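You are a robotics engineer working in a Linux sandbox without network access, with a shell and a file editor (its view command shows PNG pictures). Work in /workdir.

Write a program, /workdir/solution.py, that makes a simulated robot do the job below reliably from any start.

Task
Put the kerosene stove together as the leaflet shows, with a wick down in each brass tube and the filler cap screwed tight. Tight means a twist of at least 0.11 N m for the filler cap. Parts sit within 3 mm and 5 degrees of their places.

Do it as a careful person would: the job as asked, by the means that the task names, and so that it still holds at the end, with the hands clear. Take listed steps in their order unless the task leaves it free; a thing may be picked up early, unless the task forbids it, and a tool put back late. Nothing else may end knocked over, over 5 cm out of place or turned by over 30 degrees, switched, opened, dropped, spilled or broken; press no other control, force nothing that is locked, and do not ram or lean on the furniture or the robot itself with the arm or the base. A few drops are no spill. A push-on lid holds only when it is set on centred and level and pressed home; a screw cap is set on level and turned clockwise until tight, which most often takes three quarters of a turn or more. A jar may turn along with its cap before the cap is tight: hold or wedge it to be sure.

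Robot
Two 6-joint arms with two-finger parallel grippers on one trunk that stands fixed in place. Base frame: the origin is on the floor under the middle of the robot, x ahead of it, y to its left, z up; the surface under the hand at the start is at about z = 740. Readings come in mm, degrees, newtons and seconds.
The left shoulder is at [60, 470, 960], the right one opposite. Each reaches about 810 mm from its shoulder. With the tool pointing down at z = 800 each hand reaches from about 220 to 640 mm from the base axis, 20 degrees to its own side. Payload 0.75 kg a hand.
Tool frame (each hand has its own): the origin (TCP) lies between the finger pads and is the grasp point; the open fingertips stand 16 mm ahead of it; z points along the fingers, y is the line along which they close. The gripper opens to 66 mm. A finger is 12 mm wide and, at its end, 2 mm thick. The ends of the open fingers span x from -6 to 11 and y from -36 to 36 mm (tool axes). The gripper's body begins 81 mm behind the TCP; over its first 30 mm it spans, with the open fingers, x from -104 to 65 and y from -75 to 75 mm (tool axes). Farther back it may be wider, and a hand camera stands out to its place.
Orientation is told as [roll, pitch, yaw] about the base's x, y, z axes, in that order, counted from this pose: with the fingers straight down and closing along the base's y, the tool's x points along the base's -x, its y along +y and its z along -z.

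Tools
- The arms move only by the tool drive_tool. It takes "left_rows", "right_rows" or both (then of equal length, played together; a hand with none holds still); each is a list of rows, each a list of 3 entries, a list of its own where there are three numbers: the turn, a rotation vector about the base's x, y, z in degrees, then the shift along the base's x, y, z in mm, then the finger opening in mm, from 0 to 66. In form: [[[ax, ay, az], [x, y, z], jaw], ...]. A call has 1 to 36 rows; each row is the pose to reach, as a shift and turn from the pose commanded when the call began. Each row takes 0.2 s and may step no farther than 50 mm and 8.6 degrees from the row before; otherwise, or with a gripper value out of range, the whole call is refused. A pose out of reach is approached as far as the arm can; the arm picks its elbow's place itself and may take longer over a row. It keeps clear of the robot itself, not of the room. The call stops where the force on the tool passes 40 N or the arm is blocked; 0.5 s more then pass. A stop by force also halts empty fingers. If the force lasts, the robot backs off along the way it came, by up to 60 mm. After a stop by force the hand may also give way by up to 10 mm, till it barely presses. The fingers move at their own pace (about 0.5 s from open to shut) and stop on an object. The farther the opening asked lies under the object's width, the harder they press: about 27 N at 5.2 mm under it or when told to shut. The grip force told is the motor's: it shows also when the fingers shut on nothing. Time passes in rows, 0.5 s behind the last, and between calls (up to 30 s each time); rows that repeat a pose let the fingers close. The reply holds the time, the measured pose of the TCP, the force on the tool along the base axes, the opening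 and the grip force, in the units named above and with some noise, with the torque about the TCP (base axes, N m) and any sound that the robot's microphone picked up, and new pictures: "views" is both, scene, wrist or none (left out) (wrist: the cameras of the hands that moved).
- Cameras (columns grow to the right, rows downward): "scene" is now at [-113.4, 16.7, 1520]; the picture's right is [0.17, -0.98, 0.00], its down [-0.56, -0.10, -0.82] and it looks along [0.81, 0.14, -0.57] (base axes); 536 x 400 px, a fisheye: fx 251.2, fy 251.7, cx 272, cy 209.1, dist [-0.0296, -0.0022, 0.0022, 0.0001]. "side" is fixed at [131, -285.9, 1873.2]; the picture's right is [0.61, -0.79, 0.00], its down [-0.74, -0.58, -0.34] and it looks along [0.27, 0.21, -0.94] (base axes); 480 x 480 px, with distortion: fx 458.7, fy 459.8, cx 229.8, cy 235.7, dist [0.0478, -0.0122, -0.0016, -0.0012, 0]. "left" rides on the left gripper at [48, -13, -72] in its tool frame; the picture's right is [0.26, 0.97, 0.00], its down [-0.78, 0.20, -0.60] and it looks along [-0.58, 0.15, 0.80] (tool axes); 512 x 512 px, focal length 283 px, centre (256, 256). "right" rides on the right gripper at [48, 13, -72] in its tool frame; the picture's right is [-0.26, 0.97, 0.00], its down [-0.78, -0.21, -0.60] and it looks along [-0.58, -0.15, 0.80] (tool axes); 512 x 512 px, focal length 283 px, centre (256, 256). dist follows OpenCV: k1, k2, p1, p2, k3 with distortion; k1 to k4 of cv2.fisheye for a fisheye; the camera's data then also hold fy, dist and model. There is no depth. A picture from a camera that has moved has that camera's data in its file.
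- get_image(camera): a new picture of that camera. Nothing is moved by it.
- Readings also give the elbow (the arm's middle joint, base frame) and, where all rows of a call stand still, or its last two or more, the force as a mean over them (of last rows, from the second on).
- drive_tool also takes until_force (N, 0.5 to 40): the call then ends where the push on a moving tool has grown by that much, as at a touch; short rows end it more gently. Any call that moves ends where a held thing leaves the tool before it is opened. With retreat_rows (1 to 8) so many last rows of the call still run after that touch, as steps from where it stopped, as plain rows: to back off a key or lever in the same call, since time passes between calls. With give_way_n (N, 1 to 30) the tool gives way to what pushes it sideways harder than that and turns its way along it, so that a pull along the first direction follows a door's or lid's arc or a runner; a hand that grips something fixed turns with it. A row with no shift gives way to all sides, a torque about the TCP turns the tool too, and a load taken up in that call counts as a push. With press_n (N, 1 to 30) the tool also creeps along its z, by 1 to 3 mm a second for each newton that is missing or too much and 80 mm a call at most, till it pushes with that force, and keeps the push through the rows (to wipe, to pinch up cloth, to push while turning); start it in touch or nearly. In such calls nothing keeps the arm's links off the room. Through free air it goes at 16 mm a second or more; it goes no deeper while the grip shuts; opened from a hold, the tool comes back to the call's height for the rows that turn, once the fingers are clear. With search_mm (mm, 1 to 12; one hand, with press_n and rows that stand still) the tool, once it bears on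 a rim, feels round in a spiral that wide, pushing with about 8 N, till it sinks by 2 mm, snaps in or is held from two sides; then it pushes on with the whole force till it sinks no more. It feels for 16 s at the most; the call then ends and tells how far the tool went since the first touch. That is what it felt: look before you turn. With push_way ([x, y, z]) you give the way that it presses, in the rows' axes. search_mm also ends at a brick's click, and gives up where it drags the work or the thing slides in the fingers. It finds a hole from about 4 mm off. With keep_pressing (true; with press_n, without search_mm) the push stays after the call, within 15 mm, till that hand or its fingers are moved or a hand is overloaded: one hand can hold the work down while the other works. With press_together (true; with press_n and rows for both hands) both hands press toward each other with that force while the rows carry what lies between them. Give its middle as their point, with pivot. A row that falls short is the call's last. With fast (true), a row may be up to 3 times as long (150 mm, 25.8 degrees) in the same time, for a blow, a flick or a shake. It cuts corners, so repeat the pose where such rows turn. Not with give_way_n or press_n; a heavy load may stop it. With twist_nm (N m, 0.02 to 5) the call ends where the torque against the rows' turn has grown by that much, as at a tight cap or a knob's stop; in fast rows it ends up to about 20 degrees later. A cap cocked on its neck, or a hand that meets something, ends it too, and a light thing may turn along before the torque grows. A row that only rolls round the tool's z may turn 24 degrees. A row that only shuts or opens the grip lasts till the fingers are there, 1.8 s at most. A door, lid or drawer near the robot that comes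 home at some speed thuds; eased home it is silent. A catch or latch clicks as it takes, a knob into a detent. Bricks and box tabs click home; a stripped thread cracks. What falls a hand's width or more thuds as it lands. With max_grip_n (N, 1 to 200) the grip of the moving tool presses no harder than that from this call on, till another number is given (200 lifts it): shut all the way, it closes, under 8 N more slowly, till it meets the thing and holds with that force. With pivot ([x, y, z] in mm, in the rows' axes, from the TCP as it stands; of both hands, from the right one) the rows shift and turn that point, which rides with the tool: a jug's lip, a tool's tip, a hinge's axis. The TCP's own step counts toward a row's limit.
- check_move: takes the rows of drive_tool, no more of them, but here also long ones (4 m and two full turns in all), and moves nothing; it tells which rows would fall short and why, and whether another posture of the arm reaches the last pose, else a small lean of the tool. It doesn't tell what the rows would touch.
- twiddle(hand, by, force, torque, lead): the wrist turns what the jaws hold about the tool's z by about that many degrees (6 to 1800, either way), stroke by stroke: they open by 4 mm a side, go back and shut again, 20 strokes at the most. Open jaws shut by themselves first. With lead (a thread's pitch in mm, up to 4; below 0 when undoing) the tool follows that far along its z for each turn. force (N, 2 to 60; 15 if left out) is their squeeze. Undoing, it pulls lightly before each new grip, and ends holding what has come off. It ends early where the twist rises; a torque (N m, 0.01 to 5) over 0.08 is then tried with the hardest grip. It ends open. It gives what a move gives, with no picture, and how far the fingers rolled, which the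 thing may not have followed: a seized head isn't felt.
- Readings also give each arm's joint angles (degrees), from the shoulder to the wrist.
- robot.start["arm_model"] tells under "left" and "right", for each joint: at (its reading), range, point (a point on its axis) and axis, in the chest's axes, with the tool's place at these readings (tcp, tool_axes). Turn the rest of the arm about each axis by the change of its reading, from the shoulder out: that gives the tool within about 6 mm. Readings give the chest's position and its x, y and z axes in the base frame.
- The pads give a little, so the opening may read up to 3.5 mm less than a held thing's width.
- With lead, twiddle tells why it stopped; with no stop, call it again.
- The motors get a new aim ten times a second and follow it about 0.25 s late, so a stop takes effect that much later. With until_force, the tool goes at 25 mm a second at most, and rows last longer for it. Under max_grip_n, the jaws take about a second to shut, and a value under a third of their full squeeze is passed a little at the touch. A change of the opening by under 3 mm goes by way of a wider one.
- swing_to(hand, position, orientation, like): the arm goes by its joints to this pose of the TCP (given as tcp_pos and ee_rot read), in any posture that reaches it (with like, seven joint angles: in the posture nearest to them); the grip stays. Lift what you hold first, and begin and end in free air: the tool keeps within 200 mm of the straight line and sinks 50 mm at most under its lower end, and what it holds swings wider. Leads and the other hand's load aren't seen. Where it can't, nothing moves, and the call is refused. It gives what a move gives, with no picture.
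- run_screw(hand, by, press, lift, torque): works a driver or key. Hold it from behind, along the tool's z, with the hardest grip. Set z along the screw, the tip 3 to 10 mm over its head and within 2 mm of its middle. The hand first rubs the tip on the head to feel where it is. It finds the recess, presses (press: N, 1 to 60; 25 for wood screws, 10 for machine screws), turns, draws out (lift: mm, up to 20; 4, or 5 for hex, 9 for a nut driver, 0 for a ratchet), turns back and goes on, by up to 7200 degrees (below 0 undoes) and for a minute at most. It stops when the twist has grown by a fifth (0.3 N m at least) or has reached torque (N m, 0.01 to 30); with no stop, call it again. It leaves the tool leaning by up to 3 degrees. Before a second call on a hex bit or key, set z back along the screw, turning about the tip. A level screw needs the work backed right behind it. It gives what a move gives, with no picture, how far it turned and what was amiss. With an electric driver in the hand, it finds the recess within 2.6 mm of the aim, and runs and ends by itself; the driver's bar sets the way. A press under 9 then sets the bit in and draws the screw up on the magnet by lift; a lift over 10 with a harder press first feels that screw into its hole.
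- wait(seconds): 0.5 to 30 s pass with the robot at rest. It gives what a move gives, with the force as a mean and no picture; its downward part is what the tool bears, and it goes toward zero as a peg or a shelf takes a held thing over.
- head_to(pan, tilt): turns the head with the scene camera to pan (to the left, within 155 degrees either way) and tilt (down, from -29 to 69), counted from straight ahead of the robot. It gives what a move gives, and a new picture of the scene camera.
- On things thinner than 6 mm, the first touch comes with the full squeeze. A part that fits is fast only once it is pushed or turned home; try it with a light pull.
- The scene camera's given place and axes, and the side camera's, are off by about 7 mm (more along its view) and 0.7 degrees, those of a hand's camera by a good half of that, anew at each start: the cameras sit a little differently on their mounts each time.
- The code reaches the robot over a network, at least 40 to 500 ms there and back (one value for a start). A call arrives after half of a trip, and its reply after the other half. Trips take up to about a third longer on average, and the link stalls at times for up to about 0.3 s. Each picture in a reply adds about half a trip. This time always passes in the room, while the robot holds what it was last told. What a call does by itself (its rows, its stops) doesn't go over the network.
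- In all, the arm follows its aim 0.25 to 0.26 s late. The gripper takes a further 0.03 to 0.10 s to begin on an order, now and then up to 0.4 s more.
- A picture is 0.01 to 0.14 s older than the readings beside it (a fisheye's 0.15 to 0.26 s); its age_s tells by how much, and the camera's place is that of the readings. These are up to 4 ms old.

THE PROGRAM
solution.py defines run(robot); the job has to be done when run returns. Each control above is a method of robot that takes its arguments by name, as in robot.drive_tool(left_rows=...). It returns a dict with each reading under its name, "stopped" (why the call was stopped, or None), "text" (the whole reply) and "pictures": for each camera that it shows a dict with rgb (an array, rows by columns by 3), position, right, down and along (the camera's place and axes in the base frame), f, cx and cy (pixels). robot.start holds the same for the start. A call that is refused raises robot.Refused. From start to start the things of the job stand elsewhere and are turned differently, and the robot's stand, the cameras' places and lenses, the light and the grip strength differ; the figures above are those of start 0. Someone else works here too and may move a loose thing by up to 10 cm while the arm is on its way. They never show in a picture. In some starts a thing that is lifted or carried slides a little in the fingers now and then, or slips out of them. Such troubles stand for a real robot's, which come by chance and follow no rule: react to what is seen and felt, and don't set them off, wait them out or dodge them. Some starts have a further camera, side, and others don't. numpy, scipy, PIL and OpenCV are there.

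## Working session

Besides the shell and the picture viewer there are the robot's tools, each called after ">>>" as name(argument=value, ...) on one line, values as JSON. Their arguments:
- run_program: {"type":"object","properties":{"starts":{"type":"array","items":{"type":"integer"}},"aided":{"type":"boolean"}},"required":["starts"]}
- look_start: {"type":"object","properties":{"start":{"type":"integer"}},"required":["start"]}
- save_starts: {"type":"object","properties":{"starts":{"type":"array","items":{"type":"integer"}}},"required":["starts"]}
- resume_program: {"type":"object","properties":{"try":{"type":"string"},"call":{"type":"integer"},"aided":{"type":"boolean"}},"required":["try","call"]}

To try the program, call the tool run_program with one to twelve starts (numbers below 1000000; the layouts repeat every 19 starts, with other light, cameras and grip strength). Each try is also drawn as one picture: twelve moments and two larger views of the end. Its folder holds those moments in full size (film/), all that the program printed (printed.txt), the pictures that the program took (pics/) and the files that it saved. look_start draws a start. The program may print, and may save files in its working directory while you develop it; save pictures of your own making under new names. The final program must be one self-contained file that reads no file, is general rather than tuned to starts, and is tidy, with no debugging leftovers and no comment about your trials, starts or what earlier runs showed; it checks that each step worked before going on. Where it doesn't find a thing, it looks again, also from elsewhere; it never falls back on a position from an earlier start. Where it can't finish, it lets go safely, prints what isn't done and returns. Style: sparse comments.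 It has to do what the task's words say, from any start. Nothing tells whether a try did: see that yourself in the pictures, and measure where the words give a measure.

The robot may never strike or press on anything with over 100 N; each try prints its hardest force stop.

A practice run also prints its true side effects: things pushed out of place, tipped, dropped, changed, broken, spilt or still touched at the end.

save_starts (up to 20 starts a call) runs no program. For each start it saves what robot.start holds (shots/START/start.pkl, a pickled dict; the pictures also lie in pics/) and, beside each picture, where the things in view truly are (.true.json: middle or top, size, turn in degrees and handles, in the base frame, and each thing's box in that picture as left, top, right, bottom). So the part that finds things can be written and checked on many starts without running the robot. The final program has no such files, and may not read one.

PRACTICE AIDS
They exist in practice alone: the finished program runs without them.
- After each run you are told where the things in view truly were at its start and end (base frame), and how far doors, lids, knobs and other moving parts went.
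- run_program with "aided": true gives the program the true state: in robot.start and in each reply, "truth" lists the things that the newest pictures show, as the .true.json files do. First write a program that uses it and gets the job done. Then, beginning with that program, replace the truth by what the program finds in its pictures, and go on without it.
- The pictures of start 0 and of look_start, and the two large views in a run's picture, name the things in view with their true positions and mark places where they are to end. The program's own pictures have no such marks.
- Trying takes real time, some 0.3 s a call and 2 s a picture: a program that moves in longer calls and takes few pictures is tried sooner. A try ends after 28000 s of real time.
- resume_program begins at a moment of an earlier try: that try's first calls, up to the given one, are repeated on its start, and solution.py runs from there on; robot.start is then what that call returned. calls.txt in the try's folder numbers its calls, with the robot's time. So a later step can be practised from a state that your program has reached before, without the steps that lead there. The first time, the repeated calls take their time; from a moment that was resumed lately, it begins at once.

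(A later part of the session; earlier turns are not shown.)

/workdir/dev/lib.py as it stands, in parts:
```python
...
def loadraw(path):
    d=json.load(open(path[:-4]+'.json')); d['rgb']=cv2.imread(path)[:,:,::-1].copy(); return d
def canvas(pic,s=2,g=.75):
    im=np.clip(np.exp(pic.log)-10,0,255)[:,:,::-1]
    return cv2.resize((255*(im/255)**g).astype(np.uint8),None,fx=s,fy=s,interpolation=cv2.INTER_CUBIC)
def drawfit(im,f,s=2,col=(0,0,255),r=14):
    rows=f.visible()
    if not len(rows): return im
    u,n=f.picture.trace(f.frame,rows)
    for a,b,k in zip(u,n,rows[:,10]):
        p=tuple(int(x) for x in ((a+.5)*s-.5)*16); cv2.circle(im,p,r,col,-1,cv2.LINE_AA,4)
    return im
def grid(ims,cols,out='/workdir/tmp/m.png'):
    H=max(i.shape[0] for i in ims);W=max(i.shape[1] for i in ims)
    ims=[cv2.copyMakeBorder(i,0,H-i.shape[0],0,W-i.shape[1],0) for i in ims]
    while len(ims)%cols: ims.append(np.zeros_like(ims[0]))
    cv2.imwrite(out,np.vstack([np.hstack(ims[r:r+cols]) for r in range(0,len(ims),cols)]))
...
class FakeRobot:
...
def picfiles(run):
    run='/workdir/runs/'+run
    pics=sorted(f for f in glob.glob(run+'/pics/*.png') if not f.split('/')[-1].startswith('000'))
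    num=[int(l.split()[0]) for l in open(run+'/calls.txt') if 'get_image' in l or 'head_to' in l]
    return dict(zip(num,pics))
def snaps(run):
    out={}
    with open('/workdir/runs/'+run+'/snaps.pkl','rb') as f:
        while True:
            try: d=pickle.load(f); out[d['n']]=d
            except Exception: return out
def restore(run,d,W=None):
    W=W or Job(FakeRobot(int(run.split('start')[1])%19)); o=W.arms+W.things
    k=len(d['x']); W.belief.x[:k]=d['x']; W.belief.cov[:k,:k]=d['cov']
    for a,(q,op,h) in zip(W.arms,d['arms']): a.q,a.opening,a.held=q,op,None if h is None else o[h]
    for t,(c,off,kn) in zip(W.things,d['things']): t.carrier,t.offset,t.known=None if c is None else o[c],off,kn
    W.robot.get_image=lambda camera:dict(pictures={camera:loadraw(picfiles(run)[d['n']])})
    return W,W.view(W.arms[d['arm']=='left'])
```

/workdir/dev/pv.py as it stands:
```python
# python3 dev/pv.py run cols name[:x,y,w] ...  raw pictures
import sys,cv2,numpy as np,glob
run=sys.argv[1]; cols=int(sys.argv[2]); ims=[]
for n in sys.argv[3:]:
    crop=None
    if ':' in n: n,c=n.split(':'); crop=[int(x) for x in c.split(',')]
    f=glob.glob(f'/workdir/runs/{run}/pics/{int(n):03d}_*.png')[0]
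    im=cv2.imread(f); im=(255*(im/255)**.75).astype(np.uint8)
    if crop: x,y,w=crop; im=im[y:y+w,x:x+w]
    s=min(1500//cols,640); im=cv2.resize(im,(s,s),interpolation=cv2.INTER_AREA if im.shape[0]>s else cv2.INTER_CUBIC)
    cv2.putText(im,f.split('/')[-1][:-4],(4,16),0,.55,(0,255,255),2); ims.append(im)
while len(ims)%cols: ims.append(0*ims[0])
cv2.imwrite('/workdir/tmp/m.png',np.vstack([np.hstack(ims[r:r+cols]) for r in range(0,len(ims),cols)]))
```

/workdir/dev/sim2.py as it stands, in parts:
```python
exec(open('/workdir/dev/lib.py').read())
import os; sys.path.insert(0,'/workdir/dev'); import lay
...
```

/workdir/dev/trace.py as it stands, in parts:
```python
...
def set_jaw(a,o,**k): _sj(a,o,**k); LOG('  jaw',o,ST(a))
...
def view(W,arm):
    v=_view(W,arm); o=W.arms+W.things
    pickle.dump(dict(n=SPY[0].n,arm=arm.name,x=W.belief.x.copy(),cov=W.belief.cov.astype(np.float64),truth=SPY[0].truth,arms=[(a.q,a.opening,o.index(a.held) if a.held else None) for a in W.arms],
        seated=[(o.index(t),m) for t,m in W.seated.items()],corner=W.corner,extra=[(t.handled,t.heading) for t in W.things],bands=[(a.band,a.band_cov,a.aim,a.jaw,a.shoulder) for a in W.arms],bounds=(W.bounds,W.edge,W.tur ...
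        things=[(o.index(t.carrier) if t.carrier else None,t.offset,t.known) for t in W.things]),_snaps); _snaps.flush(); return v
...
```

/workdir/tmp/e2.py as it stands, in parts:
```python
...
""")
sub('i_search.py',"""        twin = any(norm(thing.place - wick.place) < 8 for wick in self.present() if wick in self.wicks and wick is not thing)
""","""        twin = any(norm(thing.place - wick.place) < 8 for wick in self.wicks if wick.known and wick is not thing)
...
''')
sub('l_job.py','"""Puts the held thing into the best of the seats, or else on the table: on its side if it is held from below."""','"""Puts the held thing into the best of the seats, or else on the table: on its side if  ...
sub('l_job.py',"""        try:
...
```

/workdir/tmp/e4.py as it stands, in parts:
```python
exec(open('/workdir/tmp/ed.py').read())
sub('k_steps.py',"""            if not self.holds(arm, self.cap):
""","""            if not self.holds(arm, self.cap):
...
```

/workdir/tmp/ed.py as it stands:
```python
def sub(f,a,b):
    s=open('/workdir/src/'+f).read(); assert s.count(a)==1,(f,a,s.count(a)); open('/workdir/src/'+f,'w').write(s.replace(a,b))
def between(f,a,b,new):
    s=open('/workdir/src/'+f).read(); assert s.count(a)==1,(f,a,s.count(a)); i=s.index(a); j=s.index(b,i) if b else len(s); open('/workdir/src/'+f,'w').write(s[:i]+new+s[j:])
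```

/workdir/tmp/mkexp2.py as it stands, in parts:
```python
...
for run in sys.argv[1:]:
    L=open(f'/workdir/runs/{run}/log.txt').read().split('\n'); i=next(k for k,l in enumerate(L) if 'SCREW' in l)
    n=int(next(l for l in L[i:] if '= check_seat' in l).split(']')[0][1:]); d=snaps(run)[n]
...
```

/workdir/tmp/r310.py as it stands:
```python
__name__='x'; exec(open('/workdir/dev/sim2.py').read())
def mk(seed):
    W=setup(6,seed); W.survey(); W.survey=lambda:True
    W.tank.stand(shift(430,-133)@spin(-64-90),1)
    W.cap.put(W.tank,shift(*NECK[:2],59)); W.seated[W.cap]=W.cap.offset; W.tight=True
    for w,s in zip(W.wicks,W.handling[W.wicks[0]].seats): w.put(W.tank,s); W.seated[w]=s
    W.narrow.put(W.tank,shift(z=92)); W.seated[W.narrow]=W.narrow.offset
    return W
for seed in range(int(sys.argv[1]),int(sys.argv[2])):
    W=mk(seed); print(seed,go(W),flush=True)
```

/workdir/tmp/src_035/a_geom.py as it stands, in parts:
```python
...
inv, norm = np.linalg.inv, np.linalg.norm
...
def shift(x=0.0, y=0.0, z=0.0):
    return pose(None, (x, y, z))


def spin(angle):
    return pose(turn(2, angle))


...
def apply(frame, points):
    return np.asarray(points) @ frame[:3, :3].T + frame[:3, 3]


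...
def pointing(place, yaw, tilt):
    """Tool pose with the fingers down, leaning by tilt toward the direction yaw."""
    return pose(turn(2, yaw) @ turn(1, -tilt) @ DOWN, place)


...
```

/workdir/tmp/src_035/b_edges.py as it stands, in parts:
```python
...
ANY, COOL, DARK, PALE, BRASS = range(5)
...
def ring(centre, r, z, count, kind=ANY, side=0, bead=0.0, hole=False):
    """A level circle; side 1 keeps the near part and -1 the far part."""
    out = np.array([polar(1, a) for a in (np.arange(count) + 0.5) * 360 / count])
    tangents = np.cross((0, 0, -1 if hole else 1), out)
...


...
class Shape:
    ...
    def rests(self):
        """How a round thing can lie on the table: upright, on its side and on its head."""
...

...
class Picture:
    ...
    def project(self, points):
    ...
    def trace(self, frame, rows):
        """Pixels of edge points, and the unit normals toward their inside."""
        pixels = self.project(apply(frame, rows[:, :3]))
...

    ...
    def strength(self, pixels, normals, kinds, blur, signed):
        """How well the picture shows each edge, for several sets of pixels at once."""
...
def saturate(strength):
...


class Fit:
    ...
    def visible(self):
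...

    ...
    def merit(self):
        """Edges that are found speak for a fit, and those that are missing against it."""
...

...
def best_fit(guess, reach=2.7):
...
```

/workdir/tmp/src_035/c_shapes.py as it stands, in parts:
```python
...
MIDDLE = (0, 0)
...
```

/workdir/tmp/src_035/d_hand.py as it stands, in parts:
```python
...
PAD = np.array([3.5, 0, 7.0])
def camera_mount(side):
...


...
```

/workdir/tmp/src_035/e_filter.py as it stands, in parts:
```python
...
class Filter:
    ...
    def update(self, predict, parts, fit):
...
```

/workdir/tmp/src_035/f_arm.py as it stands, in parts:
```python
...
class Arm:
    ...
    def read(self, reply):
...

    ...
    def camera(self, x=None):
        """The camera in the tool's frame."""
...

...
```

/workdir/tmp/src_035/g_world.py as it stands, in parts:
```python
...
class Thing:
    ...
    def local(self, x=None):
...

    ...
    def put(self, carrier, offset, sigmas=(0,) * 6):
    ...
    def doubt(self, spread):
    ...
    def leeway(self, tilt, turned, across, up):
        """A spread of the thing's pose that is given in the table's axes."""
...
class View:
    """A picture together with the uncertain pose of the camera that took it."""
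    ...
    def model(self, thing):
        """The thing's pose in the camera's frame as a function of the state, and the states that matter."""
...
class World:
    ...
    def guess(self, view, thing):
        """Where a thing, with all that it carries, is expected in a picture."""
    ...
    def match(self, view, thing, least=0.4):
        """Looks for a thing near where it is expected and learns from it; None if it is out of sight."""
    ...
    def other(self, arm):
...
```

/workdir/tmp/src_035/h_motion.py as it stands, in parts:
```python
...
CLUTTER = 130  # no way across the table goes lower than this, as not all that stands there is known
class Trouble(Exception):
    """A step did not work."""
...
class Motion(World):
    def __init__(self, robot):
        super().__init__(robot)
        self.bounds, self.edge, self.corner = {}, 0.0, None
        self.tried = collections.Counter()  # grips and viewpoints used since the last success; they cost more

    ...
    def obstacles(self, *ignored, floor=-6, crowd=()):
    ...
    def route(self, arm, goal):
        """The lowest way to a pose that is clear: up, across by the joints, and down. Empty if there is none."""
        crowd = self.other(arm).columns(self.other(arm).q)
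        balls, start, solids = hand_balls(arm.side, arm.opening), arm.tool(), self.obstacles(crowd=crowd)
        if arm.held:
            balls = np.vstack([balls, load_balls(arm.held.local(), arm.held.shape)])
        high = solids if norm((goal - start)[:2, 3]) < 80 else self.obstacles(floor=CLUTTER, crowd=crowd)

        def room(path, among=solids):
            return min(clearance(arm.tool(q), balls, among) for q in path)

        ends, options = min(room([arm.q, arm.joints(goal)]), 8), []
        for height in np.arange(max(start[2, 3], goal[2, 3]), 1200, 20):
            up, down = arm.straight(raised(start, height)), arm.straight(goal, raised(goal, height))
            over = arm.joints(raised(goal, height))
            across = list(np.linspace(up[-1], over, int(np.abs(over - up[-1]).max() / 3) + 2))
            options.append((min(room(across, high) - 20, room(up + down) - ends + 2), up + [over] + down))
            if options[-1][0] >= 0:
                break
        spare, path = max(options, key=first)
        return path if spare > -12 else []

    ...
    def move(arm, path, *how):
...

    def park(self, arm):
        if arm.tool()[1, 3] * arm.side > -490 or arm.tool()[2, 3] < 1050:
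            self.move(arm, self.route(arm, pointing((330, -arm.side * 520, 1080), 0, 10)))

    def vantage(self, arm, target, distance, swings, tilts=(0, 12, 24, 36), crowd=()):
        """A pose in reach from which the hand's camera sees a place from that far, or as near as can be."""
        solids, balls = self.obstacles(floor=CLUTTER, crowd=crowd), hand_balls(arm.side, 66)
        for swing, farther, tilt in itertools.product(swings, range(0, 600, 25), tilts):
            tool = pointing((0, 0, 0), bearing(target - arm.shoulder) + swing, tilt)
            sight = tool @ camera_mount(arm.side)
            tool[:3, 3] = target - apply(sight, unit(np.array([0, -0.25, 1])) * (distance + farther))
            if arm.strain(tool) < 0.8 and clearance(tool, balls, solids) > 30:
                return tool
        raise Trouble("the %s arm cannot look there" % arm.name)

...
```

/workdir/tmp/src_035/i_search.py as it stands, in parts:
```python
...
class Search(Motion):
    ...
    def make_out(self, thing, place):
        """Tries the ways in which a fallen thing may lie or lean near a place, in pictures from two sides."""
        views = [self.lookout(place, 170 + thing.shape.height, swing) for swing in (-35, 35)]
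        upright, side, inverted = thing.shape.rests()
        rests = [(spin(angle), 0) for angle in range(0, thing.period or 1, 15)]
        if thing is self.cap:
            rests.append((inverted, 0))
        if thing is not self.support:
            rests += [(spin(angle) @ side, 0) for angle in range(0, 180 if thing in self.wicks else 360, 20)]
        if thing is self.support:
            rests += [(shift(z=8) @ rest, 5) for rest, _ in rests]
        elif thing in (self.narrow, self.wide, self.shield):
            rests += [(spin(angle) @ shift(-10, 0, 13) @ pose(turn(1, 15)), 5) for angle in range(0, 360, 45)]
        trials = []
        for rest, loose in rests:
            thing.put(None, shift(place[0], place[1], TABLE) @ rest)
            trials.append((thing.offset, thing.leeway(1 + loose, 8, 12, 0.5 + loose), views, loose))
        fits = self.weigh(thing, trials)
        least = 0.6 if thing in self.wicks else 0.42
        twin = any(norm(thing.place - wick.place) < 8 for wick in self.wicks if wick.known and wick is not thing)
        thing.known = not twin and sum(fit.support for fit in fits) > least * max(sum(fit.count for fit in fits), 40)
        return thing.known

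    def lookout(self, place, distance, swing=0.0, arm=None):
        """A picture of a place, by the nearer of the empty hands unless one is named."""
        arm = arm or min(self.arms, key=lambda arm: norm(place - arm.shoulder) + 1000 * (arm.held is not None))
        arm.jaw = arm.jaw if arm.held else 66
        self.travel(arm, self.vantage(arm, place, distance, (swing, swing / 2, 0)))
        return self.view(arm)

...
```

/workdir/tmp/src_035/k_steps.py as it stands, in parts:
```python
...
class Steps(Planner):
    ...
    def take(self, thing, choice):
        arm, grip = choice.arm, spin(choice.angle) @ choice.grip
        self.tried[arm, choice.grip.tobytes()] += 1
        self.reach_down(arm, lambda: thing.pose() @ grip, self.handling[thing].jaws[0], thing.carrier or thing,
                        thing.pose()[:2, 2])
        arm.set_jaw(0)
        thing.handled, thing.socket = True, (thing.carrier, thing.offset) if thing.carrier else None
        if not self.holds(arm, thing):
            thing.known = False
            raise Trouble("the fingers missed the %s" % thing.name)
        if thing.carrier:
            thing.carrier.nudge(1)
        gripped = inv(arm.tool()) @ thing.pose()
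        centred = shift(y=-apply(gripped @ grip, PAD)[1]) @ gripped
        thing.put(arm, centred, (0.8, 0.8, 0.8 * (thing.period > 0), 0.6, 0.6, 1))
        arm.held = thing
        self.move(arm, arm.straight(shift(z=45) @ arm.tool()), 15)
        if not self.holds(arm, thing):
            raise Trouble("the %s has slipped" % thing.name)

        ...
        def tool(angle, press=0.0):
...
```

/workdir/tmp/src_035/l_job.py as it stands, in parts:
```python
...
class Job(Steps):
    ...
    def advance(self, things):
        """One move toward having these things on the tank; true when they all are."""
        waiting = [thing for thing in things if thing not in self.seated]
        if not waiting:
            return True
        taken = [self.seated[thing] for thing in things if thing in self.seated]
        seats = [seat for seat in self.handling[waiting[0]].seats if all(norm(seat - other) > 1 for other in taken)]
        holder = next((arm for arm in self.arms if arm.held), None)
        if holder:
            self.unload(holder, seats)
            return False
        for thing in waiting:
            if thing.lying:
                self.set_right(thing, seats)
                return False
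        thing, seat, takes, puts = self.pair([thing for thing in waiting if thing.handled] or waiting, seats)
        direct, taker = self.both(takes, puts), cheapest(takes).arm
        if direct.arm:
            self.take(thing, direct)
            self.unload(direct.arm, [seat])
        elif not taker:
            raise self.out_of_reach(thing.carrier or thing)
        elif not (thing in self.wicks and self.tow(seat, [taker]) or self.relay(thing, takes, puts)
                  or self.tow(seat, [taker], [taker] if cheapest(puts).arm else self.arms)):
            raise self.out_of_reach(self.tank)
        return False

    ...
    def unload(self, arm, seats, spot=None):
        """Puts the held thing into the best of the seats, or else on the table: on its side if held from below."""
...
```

```bash
cd /workdir && cat > tmp/face.py <<'E'
exec(open('/workdir/dev/lib.py').read())
def both(W,v,ims=None):
    cap=W.cap; base=cap.local(); out=[]; x0,c0=W.belief.x.copy(),W.belief.cov.copy()
    for off in (base,base@cap.shape.rests()[2]):
        W.belief.x,W.belief.cov=x0.copy(),c0.copy()
        cap.put(None,off); cap.doubt(cap.leeway(0.3,0,2,0.5))
        f=best_fit(W.guess(v,cap)); out.append(f)
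    f=out[1]; rows=f.visible(); bore=rows[rows[:,10]==DARK]
    u,n=f.picture.trace(f.frame,bore); spots=u+np.arange(-2,2.1,.5)[:,None,None]*n
    s=f.picture.strength(spots,n,np.zeros(len(bore),int),0.7,False).max(0) if len(bore) else np.zeros(1)
    if ims is not None:
        c=f.picture.project(apply(f.frame,[(0,0,7)]))[0].astype(int); im=drawfit(canvas(v.picture,2),f,2); x,y=np.clip(c*2-110,0,800); ims.append(im[y:y+220,x:x+220])
    return 'up %.1f (%.2f/%d) inv %.1f (%.2f/%d) bore n%d sat %.2f'%(out[0].merit(),out[0].score,out[0].count,out[1].merit(),out[1].score,out[1].count,len(bore),saturate(s).mean())
ims=[]
for run in sorted(os.listdir('/workdir/runs')):
    if run[:3] in('026','027','034'):
        L=open(f'/workdir/runs/{run}/log.txt').read(); m=re.search(r'TAKE filler cap <\S+ \S+ (t\d+).*?\[(\d+)\]   jaw 0',L,re.S)
        S=snaps(run); n=max(k for k in S if k<int(m.group(2))); W,v=restore(run,S[n])
        print(run,m.group(1),both(W,v,ims),flush=True)
for name in ('101_left','104_left'):
    W=Job(FakeRobot(10)); a=W.arms[1]; a.opening=44; v=View(loadraw(f'/workdir/runs/035_start314/pics/{name}.png'),a)
    d=loadraw('/workdir/runs/035_start314/pics/104_left.png'); T=Picture(d).camera@inv(camera_mount(-1)); p=apply(T,PAD)
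    W.cap.put(None,shift(p[0],p[1],p[2]-11)); W.cap.doubt(W.cap.leeway(0,0,2,2)); f=best_fit(W.guess(v,W.cap)); print(f.score); W.belief.update(*v.model(W.cap),f)
    print(name,both(W,v,ims))
grid(ims,8)
E
timeout 550 python3 tmp/face.py
```

```text
026_start100 t20 up 9.0 (0.52/53) inv -3.1 (0.31/79) bore n24 sat 0.24
026_start101 t0 up 7.5 (0.49/54) inv -1.5 (0.33/78) bore n24 sat 0.08
026_start102 t0 up 6.7 (0.47/54) inv -1.3 (0.33/78) bore n24 sat 0.15
026_start103 t0 up -5.4 (0.25/54) inv -9.4 (0.23/79) bore n24 sat 0.07
026_start104 t20 up 4.1 (0.43/54) inv -6.4 (0.27/78) bore n24 sat 0.09
026_start105 t30 up 1.3 (0.37/54) inv -4.3 (0.30/78) bore n24 sat 0.54
026_start106 t10 up 8.8 (0.51/54) inv 3.1 (0.39/78) bore n24 sat 0.12
026_start107 t10 up 10.2 (0.54/54) inv -0.1 (0.35/78) bore n24 sat 0.35
026_start108 t20 up 3.5 (0.42/54) inv -3.2 (0.31/78) bore n24 sat 0.13
026_start109 t10 up 4.0 (0.42/54) inv 1.0 (0.36/78) bore n24 sat 0.06
026_start110 t0 up 9.8 (0.54/53) inv 1.5 (0.37/78) bore n24 sat 0.12Traceback (most recent call last):
  File "/workdir/tmp/face.py", line 18, in <module>
    S=snaps(run); n=max(k for k in S if k<int(m.group(2))); W,v=restore(run,S[n])
                    ~~~^^^^^^^^^^^^^^^^^^^^^^^^^^^^^^^^^^^
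  File "/workdir/tmp/face.py", line 18, in <genexpr>
    S=snaps(run); n=max(k for k in S if k<int(m.group(2))); W,v=restore(run,S[n])
                                              ^^^^^^^
AttributeError: 'NoneType' object has no attribute 'group'
```

View /workdir/tmp/m.png

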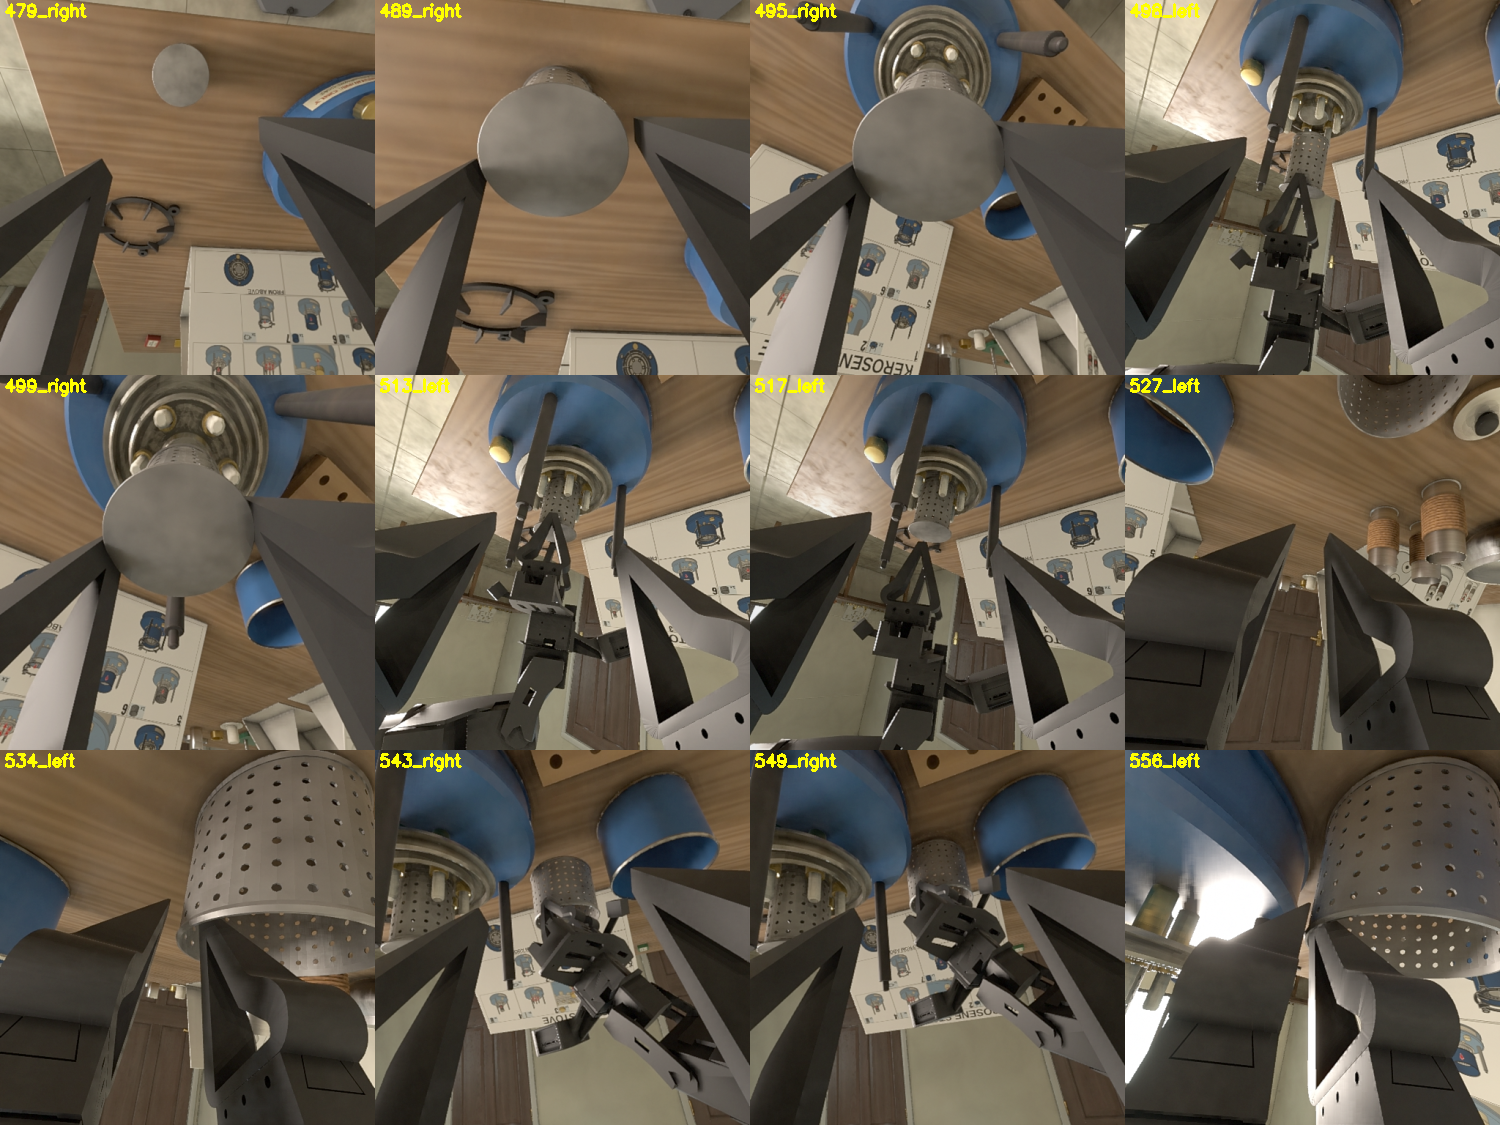

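```bash
cd /workdir && sed -i 's/^        S=snaps(run); n=max/        if not m: continue\n        S=snaps(run); n=max/' tmp/face.py && timeout 550 python3 tmp/face.py | tail -26
```

```text
027_start114 t10 up 10.8 (0.55/54) inv 0.9 (0.36/78) bore n24 sat 0.06
027_start115 t30 up 5.8 (0.46/54) inv -3.6 (0.30/78) bore n24 sat 0.25
027_start116 t20 up 11.4 (0.56/54) inv 3.0 (0.39/78) bore n24 sat 0.41
027_start117 t0 up 7.2 (0.49/53) inv -1.8 (0.33/79) bore n24 sat 0.09
027_start118 t30 up 11.5 (0.56/54) inv 1.9 (0.37/78) bore n24 sat 0.08
027_start121 t0 up 6.8 (0.48/54) inv -1.0 (0.34/78) bore n24 sat 0.22
027_start124 t30 up 2.0 (0.39/54) inv -3.4 (0.31/78) bore n24 sat 0.41
027_start127 t20 up 10.2 (0.54/53) inv 3.2 (0.39/79) bore n24 sat 0.19
027_start130 t10 up 2.2 (0.39/54) inv -6.0 (0.27/78) bore n24 sat 0.14
027_start149 t10 up 7.0 (0.48/54) inv -3.5 (0.31/78) bore n24 sat 0.10
034_start200 t30 up 6.0 (0.46/53) inv -0.8 (0.34/79) bore n24 sat 0.42
034_start201 t10 up 13.0 (0.60/53) inv 4.9 (0.41/79) bore n24 sat 0.22
034_start202 t10 up 9.6 (0.53/54) inv 1.8 (0.37/78) bore n24 sat 0.33
034_start203 t20 up 0.7 (0.36/54) inv -5.9 (0.27/78) bore n24 sat 0.33
034_start204 t10 up 10.4 (0.54/54) inv -3.4 (0.31/78) bore n24 sat 0.22
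034_start205 t0 up 6.7 (0.48/53) inv -1.2 (0.33/79) bore n24 sat 0.07
034_start206 t10 up 12.1 (0.57/54) inv 1.5 (0.37/78) bore n24 sat 0.12
034_start207 t10 up 5.0 (0.44/54) inv -1.1 (0.34/78) bore n24 sat 0.16
034_start208 t20 up 1.1 (0.37/54) inv -6.7 (0.26/78) bore n24 sat 0.23
034_start209 t10 up 6.8 (0.48/53) inv 1.2 (0.37/78) bore n24 sat 0.12
034_start210 t10 up 7.9 (0.50/54) inv -2.9 (0.31/78) bore n24 sat 0.05
034_start211 t20 up 6.8 (0.48/53) inv -2.8 (0.31/79) bore n24 sat 0.11
0.5180025907314297
101_left up 9.4 (0.52/54) inv 5.7 (0.42/78) bore n24 sat 0.96
0.6039370441178948
104_left up 12.8 (0.61/49) inv 7.4 (0.45/73) bore n24 sat 0.97
```

View /workdir/tmp/m.png

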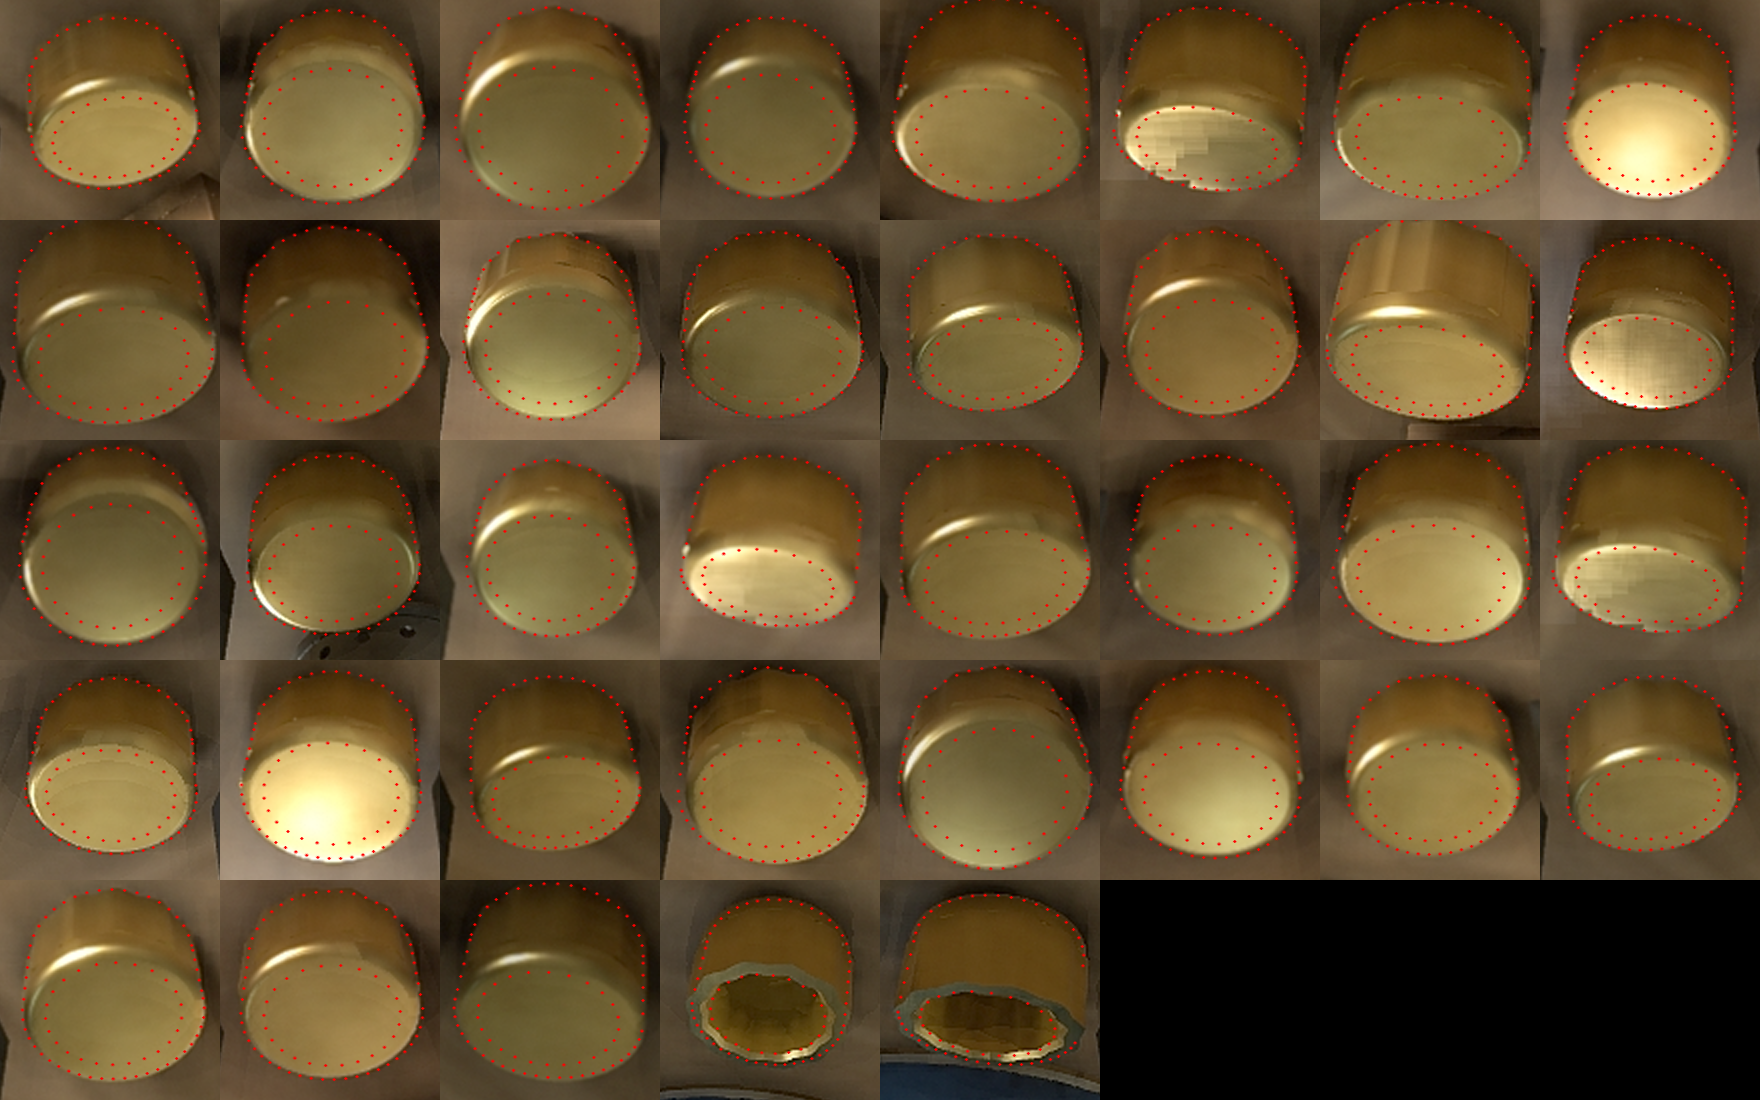

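```bash
cd /workdir && cat > tmp/face2.py <<'E'
exec(open('/workdir/dev/lib.py').read())
def meas(pic,frame):
    o=[]
    for r,w in((10.5,3),(10,3),(9.5,4)):
        u,n=pic.trace(frame,ring(MIDDLE,r,14.5,24))
        s=pic.strength(u+np.arange(-w,w+1)[:,None,None]*n,n,None,0.7,False).max(0); o+=list(np.percentile(s,(30,50)))
    return np.array(o)
A=[]
for run in sorted(os.listdir('/workdir/runs')):
    if run[:3] in('025','026','027','034'):
        if not os.path.exists(f'/workdir/runs/{run}/snaps.pkl'): continue
        L=open(f'/workdir/runs/{run}/log.txt').read()
        S=snaps(run)
        for m in re.finditer(r'TAKE filler cap <\S+ \S+ (t\d+).*?\[(\d+)\]   jaw 0',L,re.S):
            n=max(k for k in S if k<int(m.group(2)))
            try: W,v=restore(run,S[n])
            except Exception as e: continue
            if W.cap.lying: continue
            W.match(v,W.cap,.3); A.append(meas(v.picture,W.guess(v,W.cap).frame))
            if A[-1][1]>.03: print(run,m.group(1),np.round(A[-1]*1000))
A=np.array(A); print(len(A),np.round(1000*A.max(0)),np.round(1000*np.median(A,0)))
d=loadraw('/workdir/runs/035_start314/pics/104_left.png'); T=Picture(d).camera@inv(camera_mount(-1)); p=apply(T,PAD)
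for name in ('101','104','109','113','117','135','139','161','189','212','237','265','291'):
    W=Job(FakeRobot(10)); a=W.arms[1]; a.opening=44 if name<'105' else 29; v=View(loadraw(f'/workdir/runs/035_start314/pics/{name}_left.png'),a)
    if name<'105': W.cap.put(None,shift(p[0],p[1],p[2]-11)); W.cap.doubt(W.cap.leeway(0,0,2,2))
    else: W.cap.put(a,inv(T)@shift(p[0],p[1],p[2]-11),(1,1,0,1,1,1))
    f=best_fit(W.guess(v,W.cap)); print(name,round(f.score,2),np.round(1000*meas(v.picture,f.frame)))
E
timeout 570 python3 tmp/face2.py
```

```text
026_start105 t30 [25. 68. 19. 47. 23. 38.]
027_start116 t20 [24. 43. 21. 30. 20. 26.]
027_start124 t30 [25. 31. 13. 28. 13. 28.]
034_start200 t30 [29. 32. 12. 24. 11. 23.]
54 [29. 68. 21. 47. 23. 38.] [10. 13.  8. 11.  8. 11.]
101 0.52 [228. 270. 227. 243. 193. 243.]
104 0.6 [241. 305. 237. 319. 218. 308.]
109 0.63 [197. 426. 162. 356. 157. 386.]
113 0.67 [166. 380. 139. 280. 153. 284.]
117 0.65 [204. 291. 186. 290. 174. 278.]
135 0.62 [195. 321. 149. 261. 131. 283.]
139 0.7 [266. 467. 267. 363. 270. 363.]
161 0.58 [ 44.  96.  64.  95. 100. 134.]
189 0.62 [194. 300. 181. 297. 282. 360.]
212 0.45 [13. 32. 16. 23. 26. 39.]
237 0.58 [303. 366. 336. 367. 357. 389.]
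265 0.54 [10. 44. 11. 34. 13. 74.]
291 0.56 [27. 43. 24. 42. 27. 42.]
```

```bash
cd /workdir && python3 dev/pv.py 035_start314 6 161:180,170,180 189:180,170,180 212:180,170,180 237:180,170,180 265:180,170,180 291:180,170,180
```

```text
(no output)
```

View /workdir/tmp/m.png

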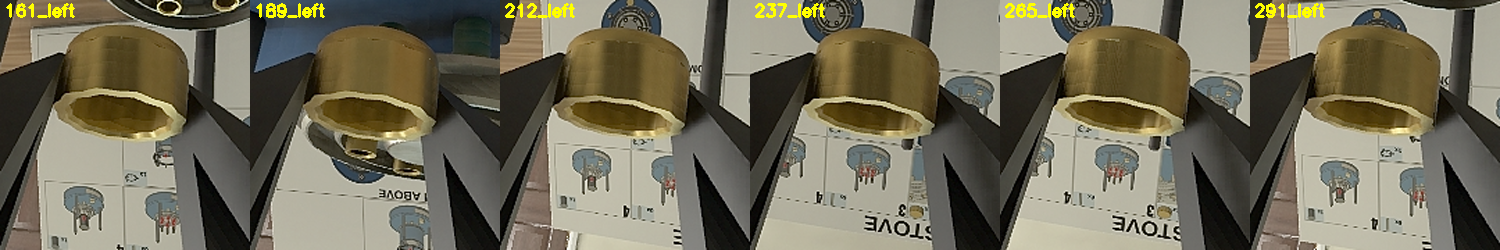

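```bash
cd /workdir && python3 - <<'E'
exec(open('/workdir/tmp/ed.py').read())
sub('h_motion.py','''        high = solids if norm((goal - start)[:2, 3]) < 80 else self.obstacles(floor=CLUTTER, crowd=crowd)
''','''        high = self.obstacles() if norm((goal - start)[:2, 3]) < 80 else self.obstacles(floor=CLUTTER)
''')
sub('h_motion.py','''            options.append((min(room(across, high) - 20, room(up + down) - ends + 2), up + [over] + down))
''','''            passing = room(across, crowd) - min(room([up[-1], over], crowd), 20)
            options.append((min(room(across, high) - 20, passing, room(up + down) - ends + 2), up + [over] + down))
''')
between('h_motion.py','    def park(self, arm):','    def vantage(','''    def park(self, arm):
        """Takes a hand out of the way, and the other one first if that blocks it."""
        def way_out(hand):
            return self.route(hand, pointing((330, -hand.side * 520, 1080), 0, 10))

        if arm.tool()[1, 3] * arm.side > -490 or arm.tool()[2, 3] < 1050:
            path = way_out(arm)
            if not path:
                self.move(self.other(arm), way_out(self.other(arm)))
            self.move(arm, path or way_out(arm))

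''')
sub('i_search.py','''        upright, side, inverted = thing.shape.rests()
        rests = [(spin(angle), 0) for angle in range(0, thing.period or 1, 15)]
        if thing is self.cap:
            rests.append((inverted, 0))
''','''        side, rests = thing.shape.rests()[1], [(spin(angle), 0) for angle in range(0, thing.period or 1, 15)]
''')
sub('i_search.py','''    def lookout(self''','''    def bore_shows(self, view):
        """Whether the cap has its open end up; its outline is the same either way, so the picture has to be close."""
        bore = ring(MIDDLE, 10, self.cap.shape.height, 24)
        pixels, normals = view.picture.trace(self.guess(view, self.cap).frame, bore)
        found = view.picture.strength(pixels + np.arange(-3, 4)[:, None, None] * normals, normals, None, 0.7, False)
        return np.percentile(found.max(0), 30) > 0.06

    def lookout(self''')
sub('k_steps.py','''        arm.set_jaw(0)
        thing.handled, thing.socket''','''        if thing is self.cap and thing.handled and not thing.lying and self.bore_shows(self.view(arm)):
            thing.put(None, thing.local() @ thing.shape.rests()[2], (0, 0, 0, 1, 1, 0.3))
            raise Trouble("the filler cap stands on its head")
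        arm.set_jaw(0)
        thing.handled, thing.socket''')
sub('l_job.py','''            self.unload(holder, seats)
''','''            self.tried[holder.held] += 1
            self.unload(holder, seats if self.tried[holder.held] % 3 else [])  # a grip that keeps failing is renewed
''')
sub('h_motion.py',"# grips and viewpoints used since the last success; they cost more","# things, grips and viewpoints used since the last success")
E
cat > dev/capped.py <<'E'
_init=Job.__init__
def _i(W,r): _init(W,r); W.cap.handled=True
Job.__init__=_i
_adv=Job.advance
def _a(W,things):
    if things is W.wicks: raise TimeoutError('enough')
    return _adv(W,things)
Job.advance=_a
E
python3 dev/mk.py dev/trace.py dev/capped.py; awk 'length>120' src/*.py; python3 tmp/r310.py 7 8; awk '$1>=58 && $1<=80' runs/035_start314/calls.txt | tr '\n' ';'; cat tmp/t4.py | head -30
```

```text
7 | | | | | l35S(565,-15)>r35 | l25S(550,15)>r35 | r0  18s  
58 216.5 s drive_tool;59 216.8 s get_image;60 221.5 s drive_tool;61 221.8 s get_image;62 228.2 s drive_tool;63 228.5 s get_image;64 233.9 s drive_tool;65 239.7 s drive_tool;66 241.0 s head_to;67 252.7 s drive_tool;68 253.1 s get_image;69 258.5 s drive_tool;70 258.9 s get_image;71 271.3 s drive_tool;72 271.6 s get_image;73 276.2 s drive_tool;74 276.5 s get_image;75 278.9 s drive_tool;76 281.4 s drive_tool;77 281.7 s get_image;78 283.7 s drive_tool;79 286.6 s drive_tool;80 292.3 s drive_tool;# smoke test of the wrappers: a kinematic fake robot that shows recorded pictures
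import os; os.makedirs('/workdir/tmp/smoke',exist_ok=True); os.chdir('/workdir/tmp/smoke')
import sys,glob,json,re
exec(open('/workdir/solution.py').read())
lib=open('/workdir/dev/lib.py').read().split('\n'); exec('\n'.join(l for l in lib if not l.startswith('for _f')))
run_='023_start3'; S=snaps(run_); pf=picfiles(run_)
L=open('/workdir/runs/'+run_+'/log.txt').read(); ns=[int(n) for n in re.findall(r'\[(\d+)\] += gauge',L)]
fr=FakeRobot(3); fr.Refused=KeyError; SPY[0]=Spy(fr); W=JOB[0]=Job(SPY[0])
for n in ns[:1]+ns[8:9]+ns[-2:-1]:
    d=S[n]; o=W.arms+W.things; W.belief.x[:]=d['x']; W.belief.cov[:]=d['cov']
    for a,(q,op,h) in zip(W.arms,d['arms']): a.q,a.opening,a.held=q,op,None if h is None else o[h]
    for t,(c,off,kn) in zip(W.things,d['things']): t.carrier,t.offset,t.known=None if c is None else o[c],off,kn
    fr.get_image=lambda camera:dict(pictures={camera:loadraw(pf[n if camera==d['arm'] else n-1])})
    a=[a for a in W.arms if a.held][0]; W.gauge(a,*([W.tank] if n>ns[0] else []))
print(open('log.txt').read()[-1500:])
```

```bash
cd /workdir && mkdir -p tmp/sim && (nohup python3 dev/sim2.py 0,2,4,6,8,10,12,14,16,18 1 - tank > tmp/sim/a1.txt 2>&1 &) ; (nohup python3 dev/sim2.py 1,3,5,7,9,11,13,15,17 1 - tank > tmp/sim/b1.txt 2>&1 &)
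```

```text
(no output)
```

>>> resume_program(try="035_start314", call=65)

```text
start 314: the program ran to its end; ended at 1131 s after 248 calls; force stops 0; side effects: none; picture: runs/036_start314/film.png
truly, at the start (base frame, mm): stove tank middle [525.0, -80.0, 841.0], turned -90.0 degrees; stove wick middle [349.0, 178.0, 774.0], turned -89.0 degrees; stove wick middle [349.0, 142.0, 774.0], turned -89.0 degrees; stove wick middle [350.0, 106.0, 774.0], turned -89.0 degrees; stove wick middle [389.0, 178.0, 774.0], turned -89.0 degrees; stove wick middle [389.0, 142.0, 774.0], turned -89.0 degrees; stove wick middle [390.0, 106.0, 774.0], turned -89.0 degrees; narrow pierced sleeve middle [323.0, -315.0, 776.0], turned 147.0 degrees; wide pierced sleeve middle [404.0, 299.0, 778.0], turned 52.0 degrees; heat shield middle [610.0, 125.0, 786.0], turned -90.0 degrees; pan support middle [488.0, -349.0, 751.0], turned -172.0 degrees; filler cap middle [463.0, 105.0, 748.0], turned 120.0 degrees; wick block middle [369.0, 142.0, 753.0], turned -89.0 degrees; tube cap middle [394.0, 486.0, 755.0], turned -90.0 degrees
truly, at the end (base frame, mm): stove tank middle [525.0, -80.0, 841.0], turned -90.0 degrees; stove wick middle [345.0, 181.0, 774.0], turned -88.0 degrees; stove wick middle [346.0, 145.0, 774.0], turned -90.0 degrees; stove wick middle [346.0, 109.0, 774.0], turned -89.0 degrees; stove wick middle [385.0, 181.0, 774.0], turned -93.0 degrees; stove wick middle [385.0, 145.0, 774.0], turned -91.0 degrees; stove wick middle [386.0, 110.0, 774.0], turned -92.0 degrees; narrow pierced sleeve middle [323.0, -315.0, 776.0], turned 147.0 degrees; wide pierced sleeve middle [404.0, 299.0, 778.0], turned 52.0 degrees; heat shield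 middle [610.0, 125.0, 786.0], turned -90.0 degrees; pan support middle [488.0, -349.0, 751.0], turned -172.0 degrees; filler cap middle [356.0, -4.0, 755.0], turned 69.0 degrees; steaming tube middle [505.0, 560.0, 802.0], turned -90.0 degrees; tube cap middle [394.0, 486.0, 755.0], turned -90.0 degrees; tube cap middle [382.0, 578.0, 755.0], turned -90.0 degrees; tube cap middle [370.0, 670.0, 755.0], turned -90.0 degrees
Trouble: the filler cap is not where it was
Trouble: the filler cap is out of reach
Trouble: the filler cap has turned in the fingers
Trouble: the filler cap stands on its head
Trouble: the filler cap is out of reach
Trouble: the right arm was stopped: out of reach
Trouble: the filler cap stands on its head
Trouble: the filler cap is out of reach
Trouble: the filler cap is out of reach
Trouble: the filler cap is out of reach
Not done: screw the filler cap tight; put in the wicks; put in the narrow sleeve; put in the wide sleeve; put in the heat shield; put in the pan support
```

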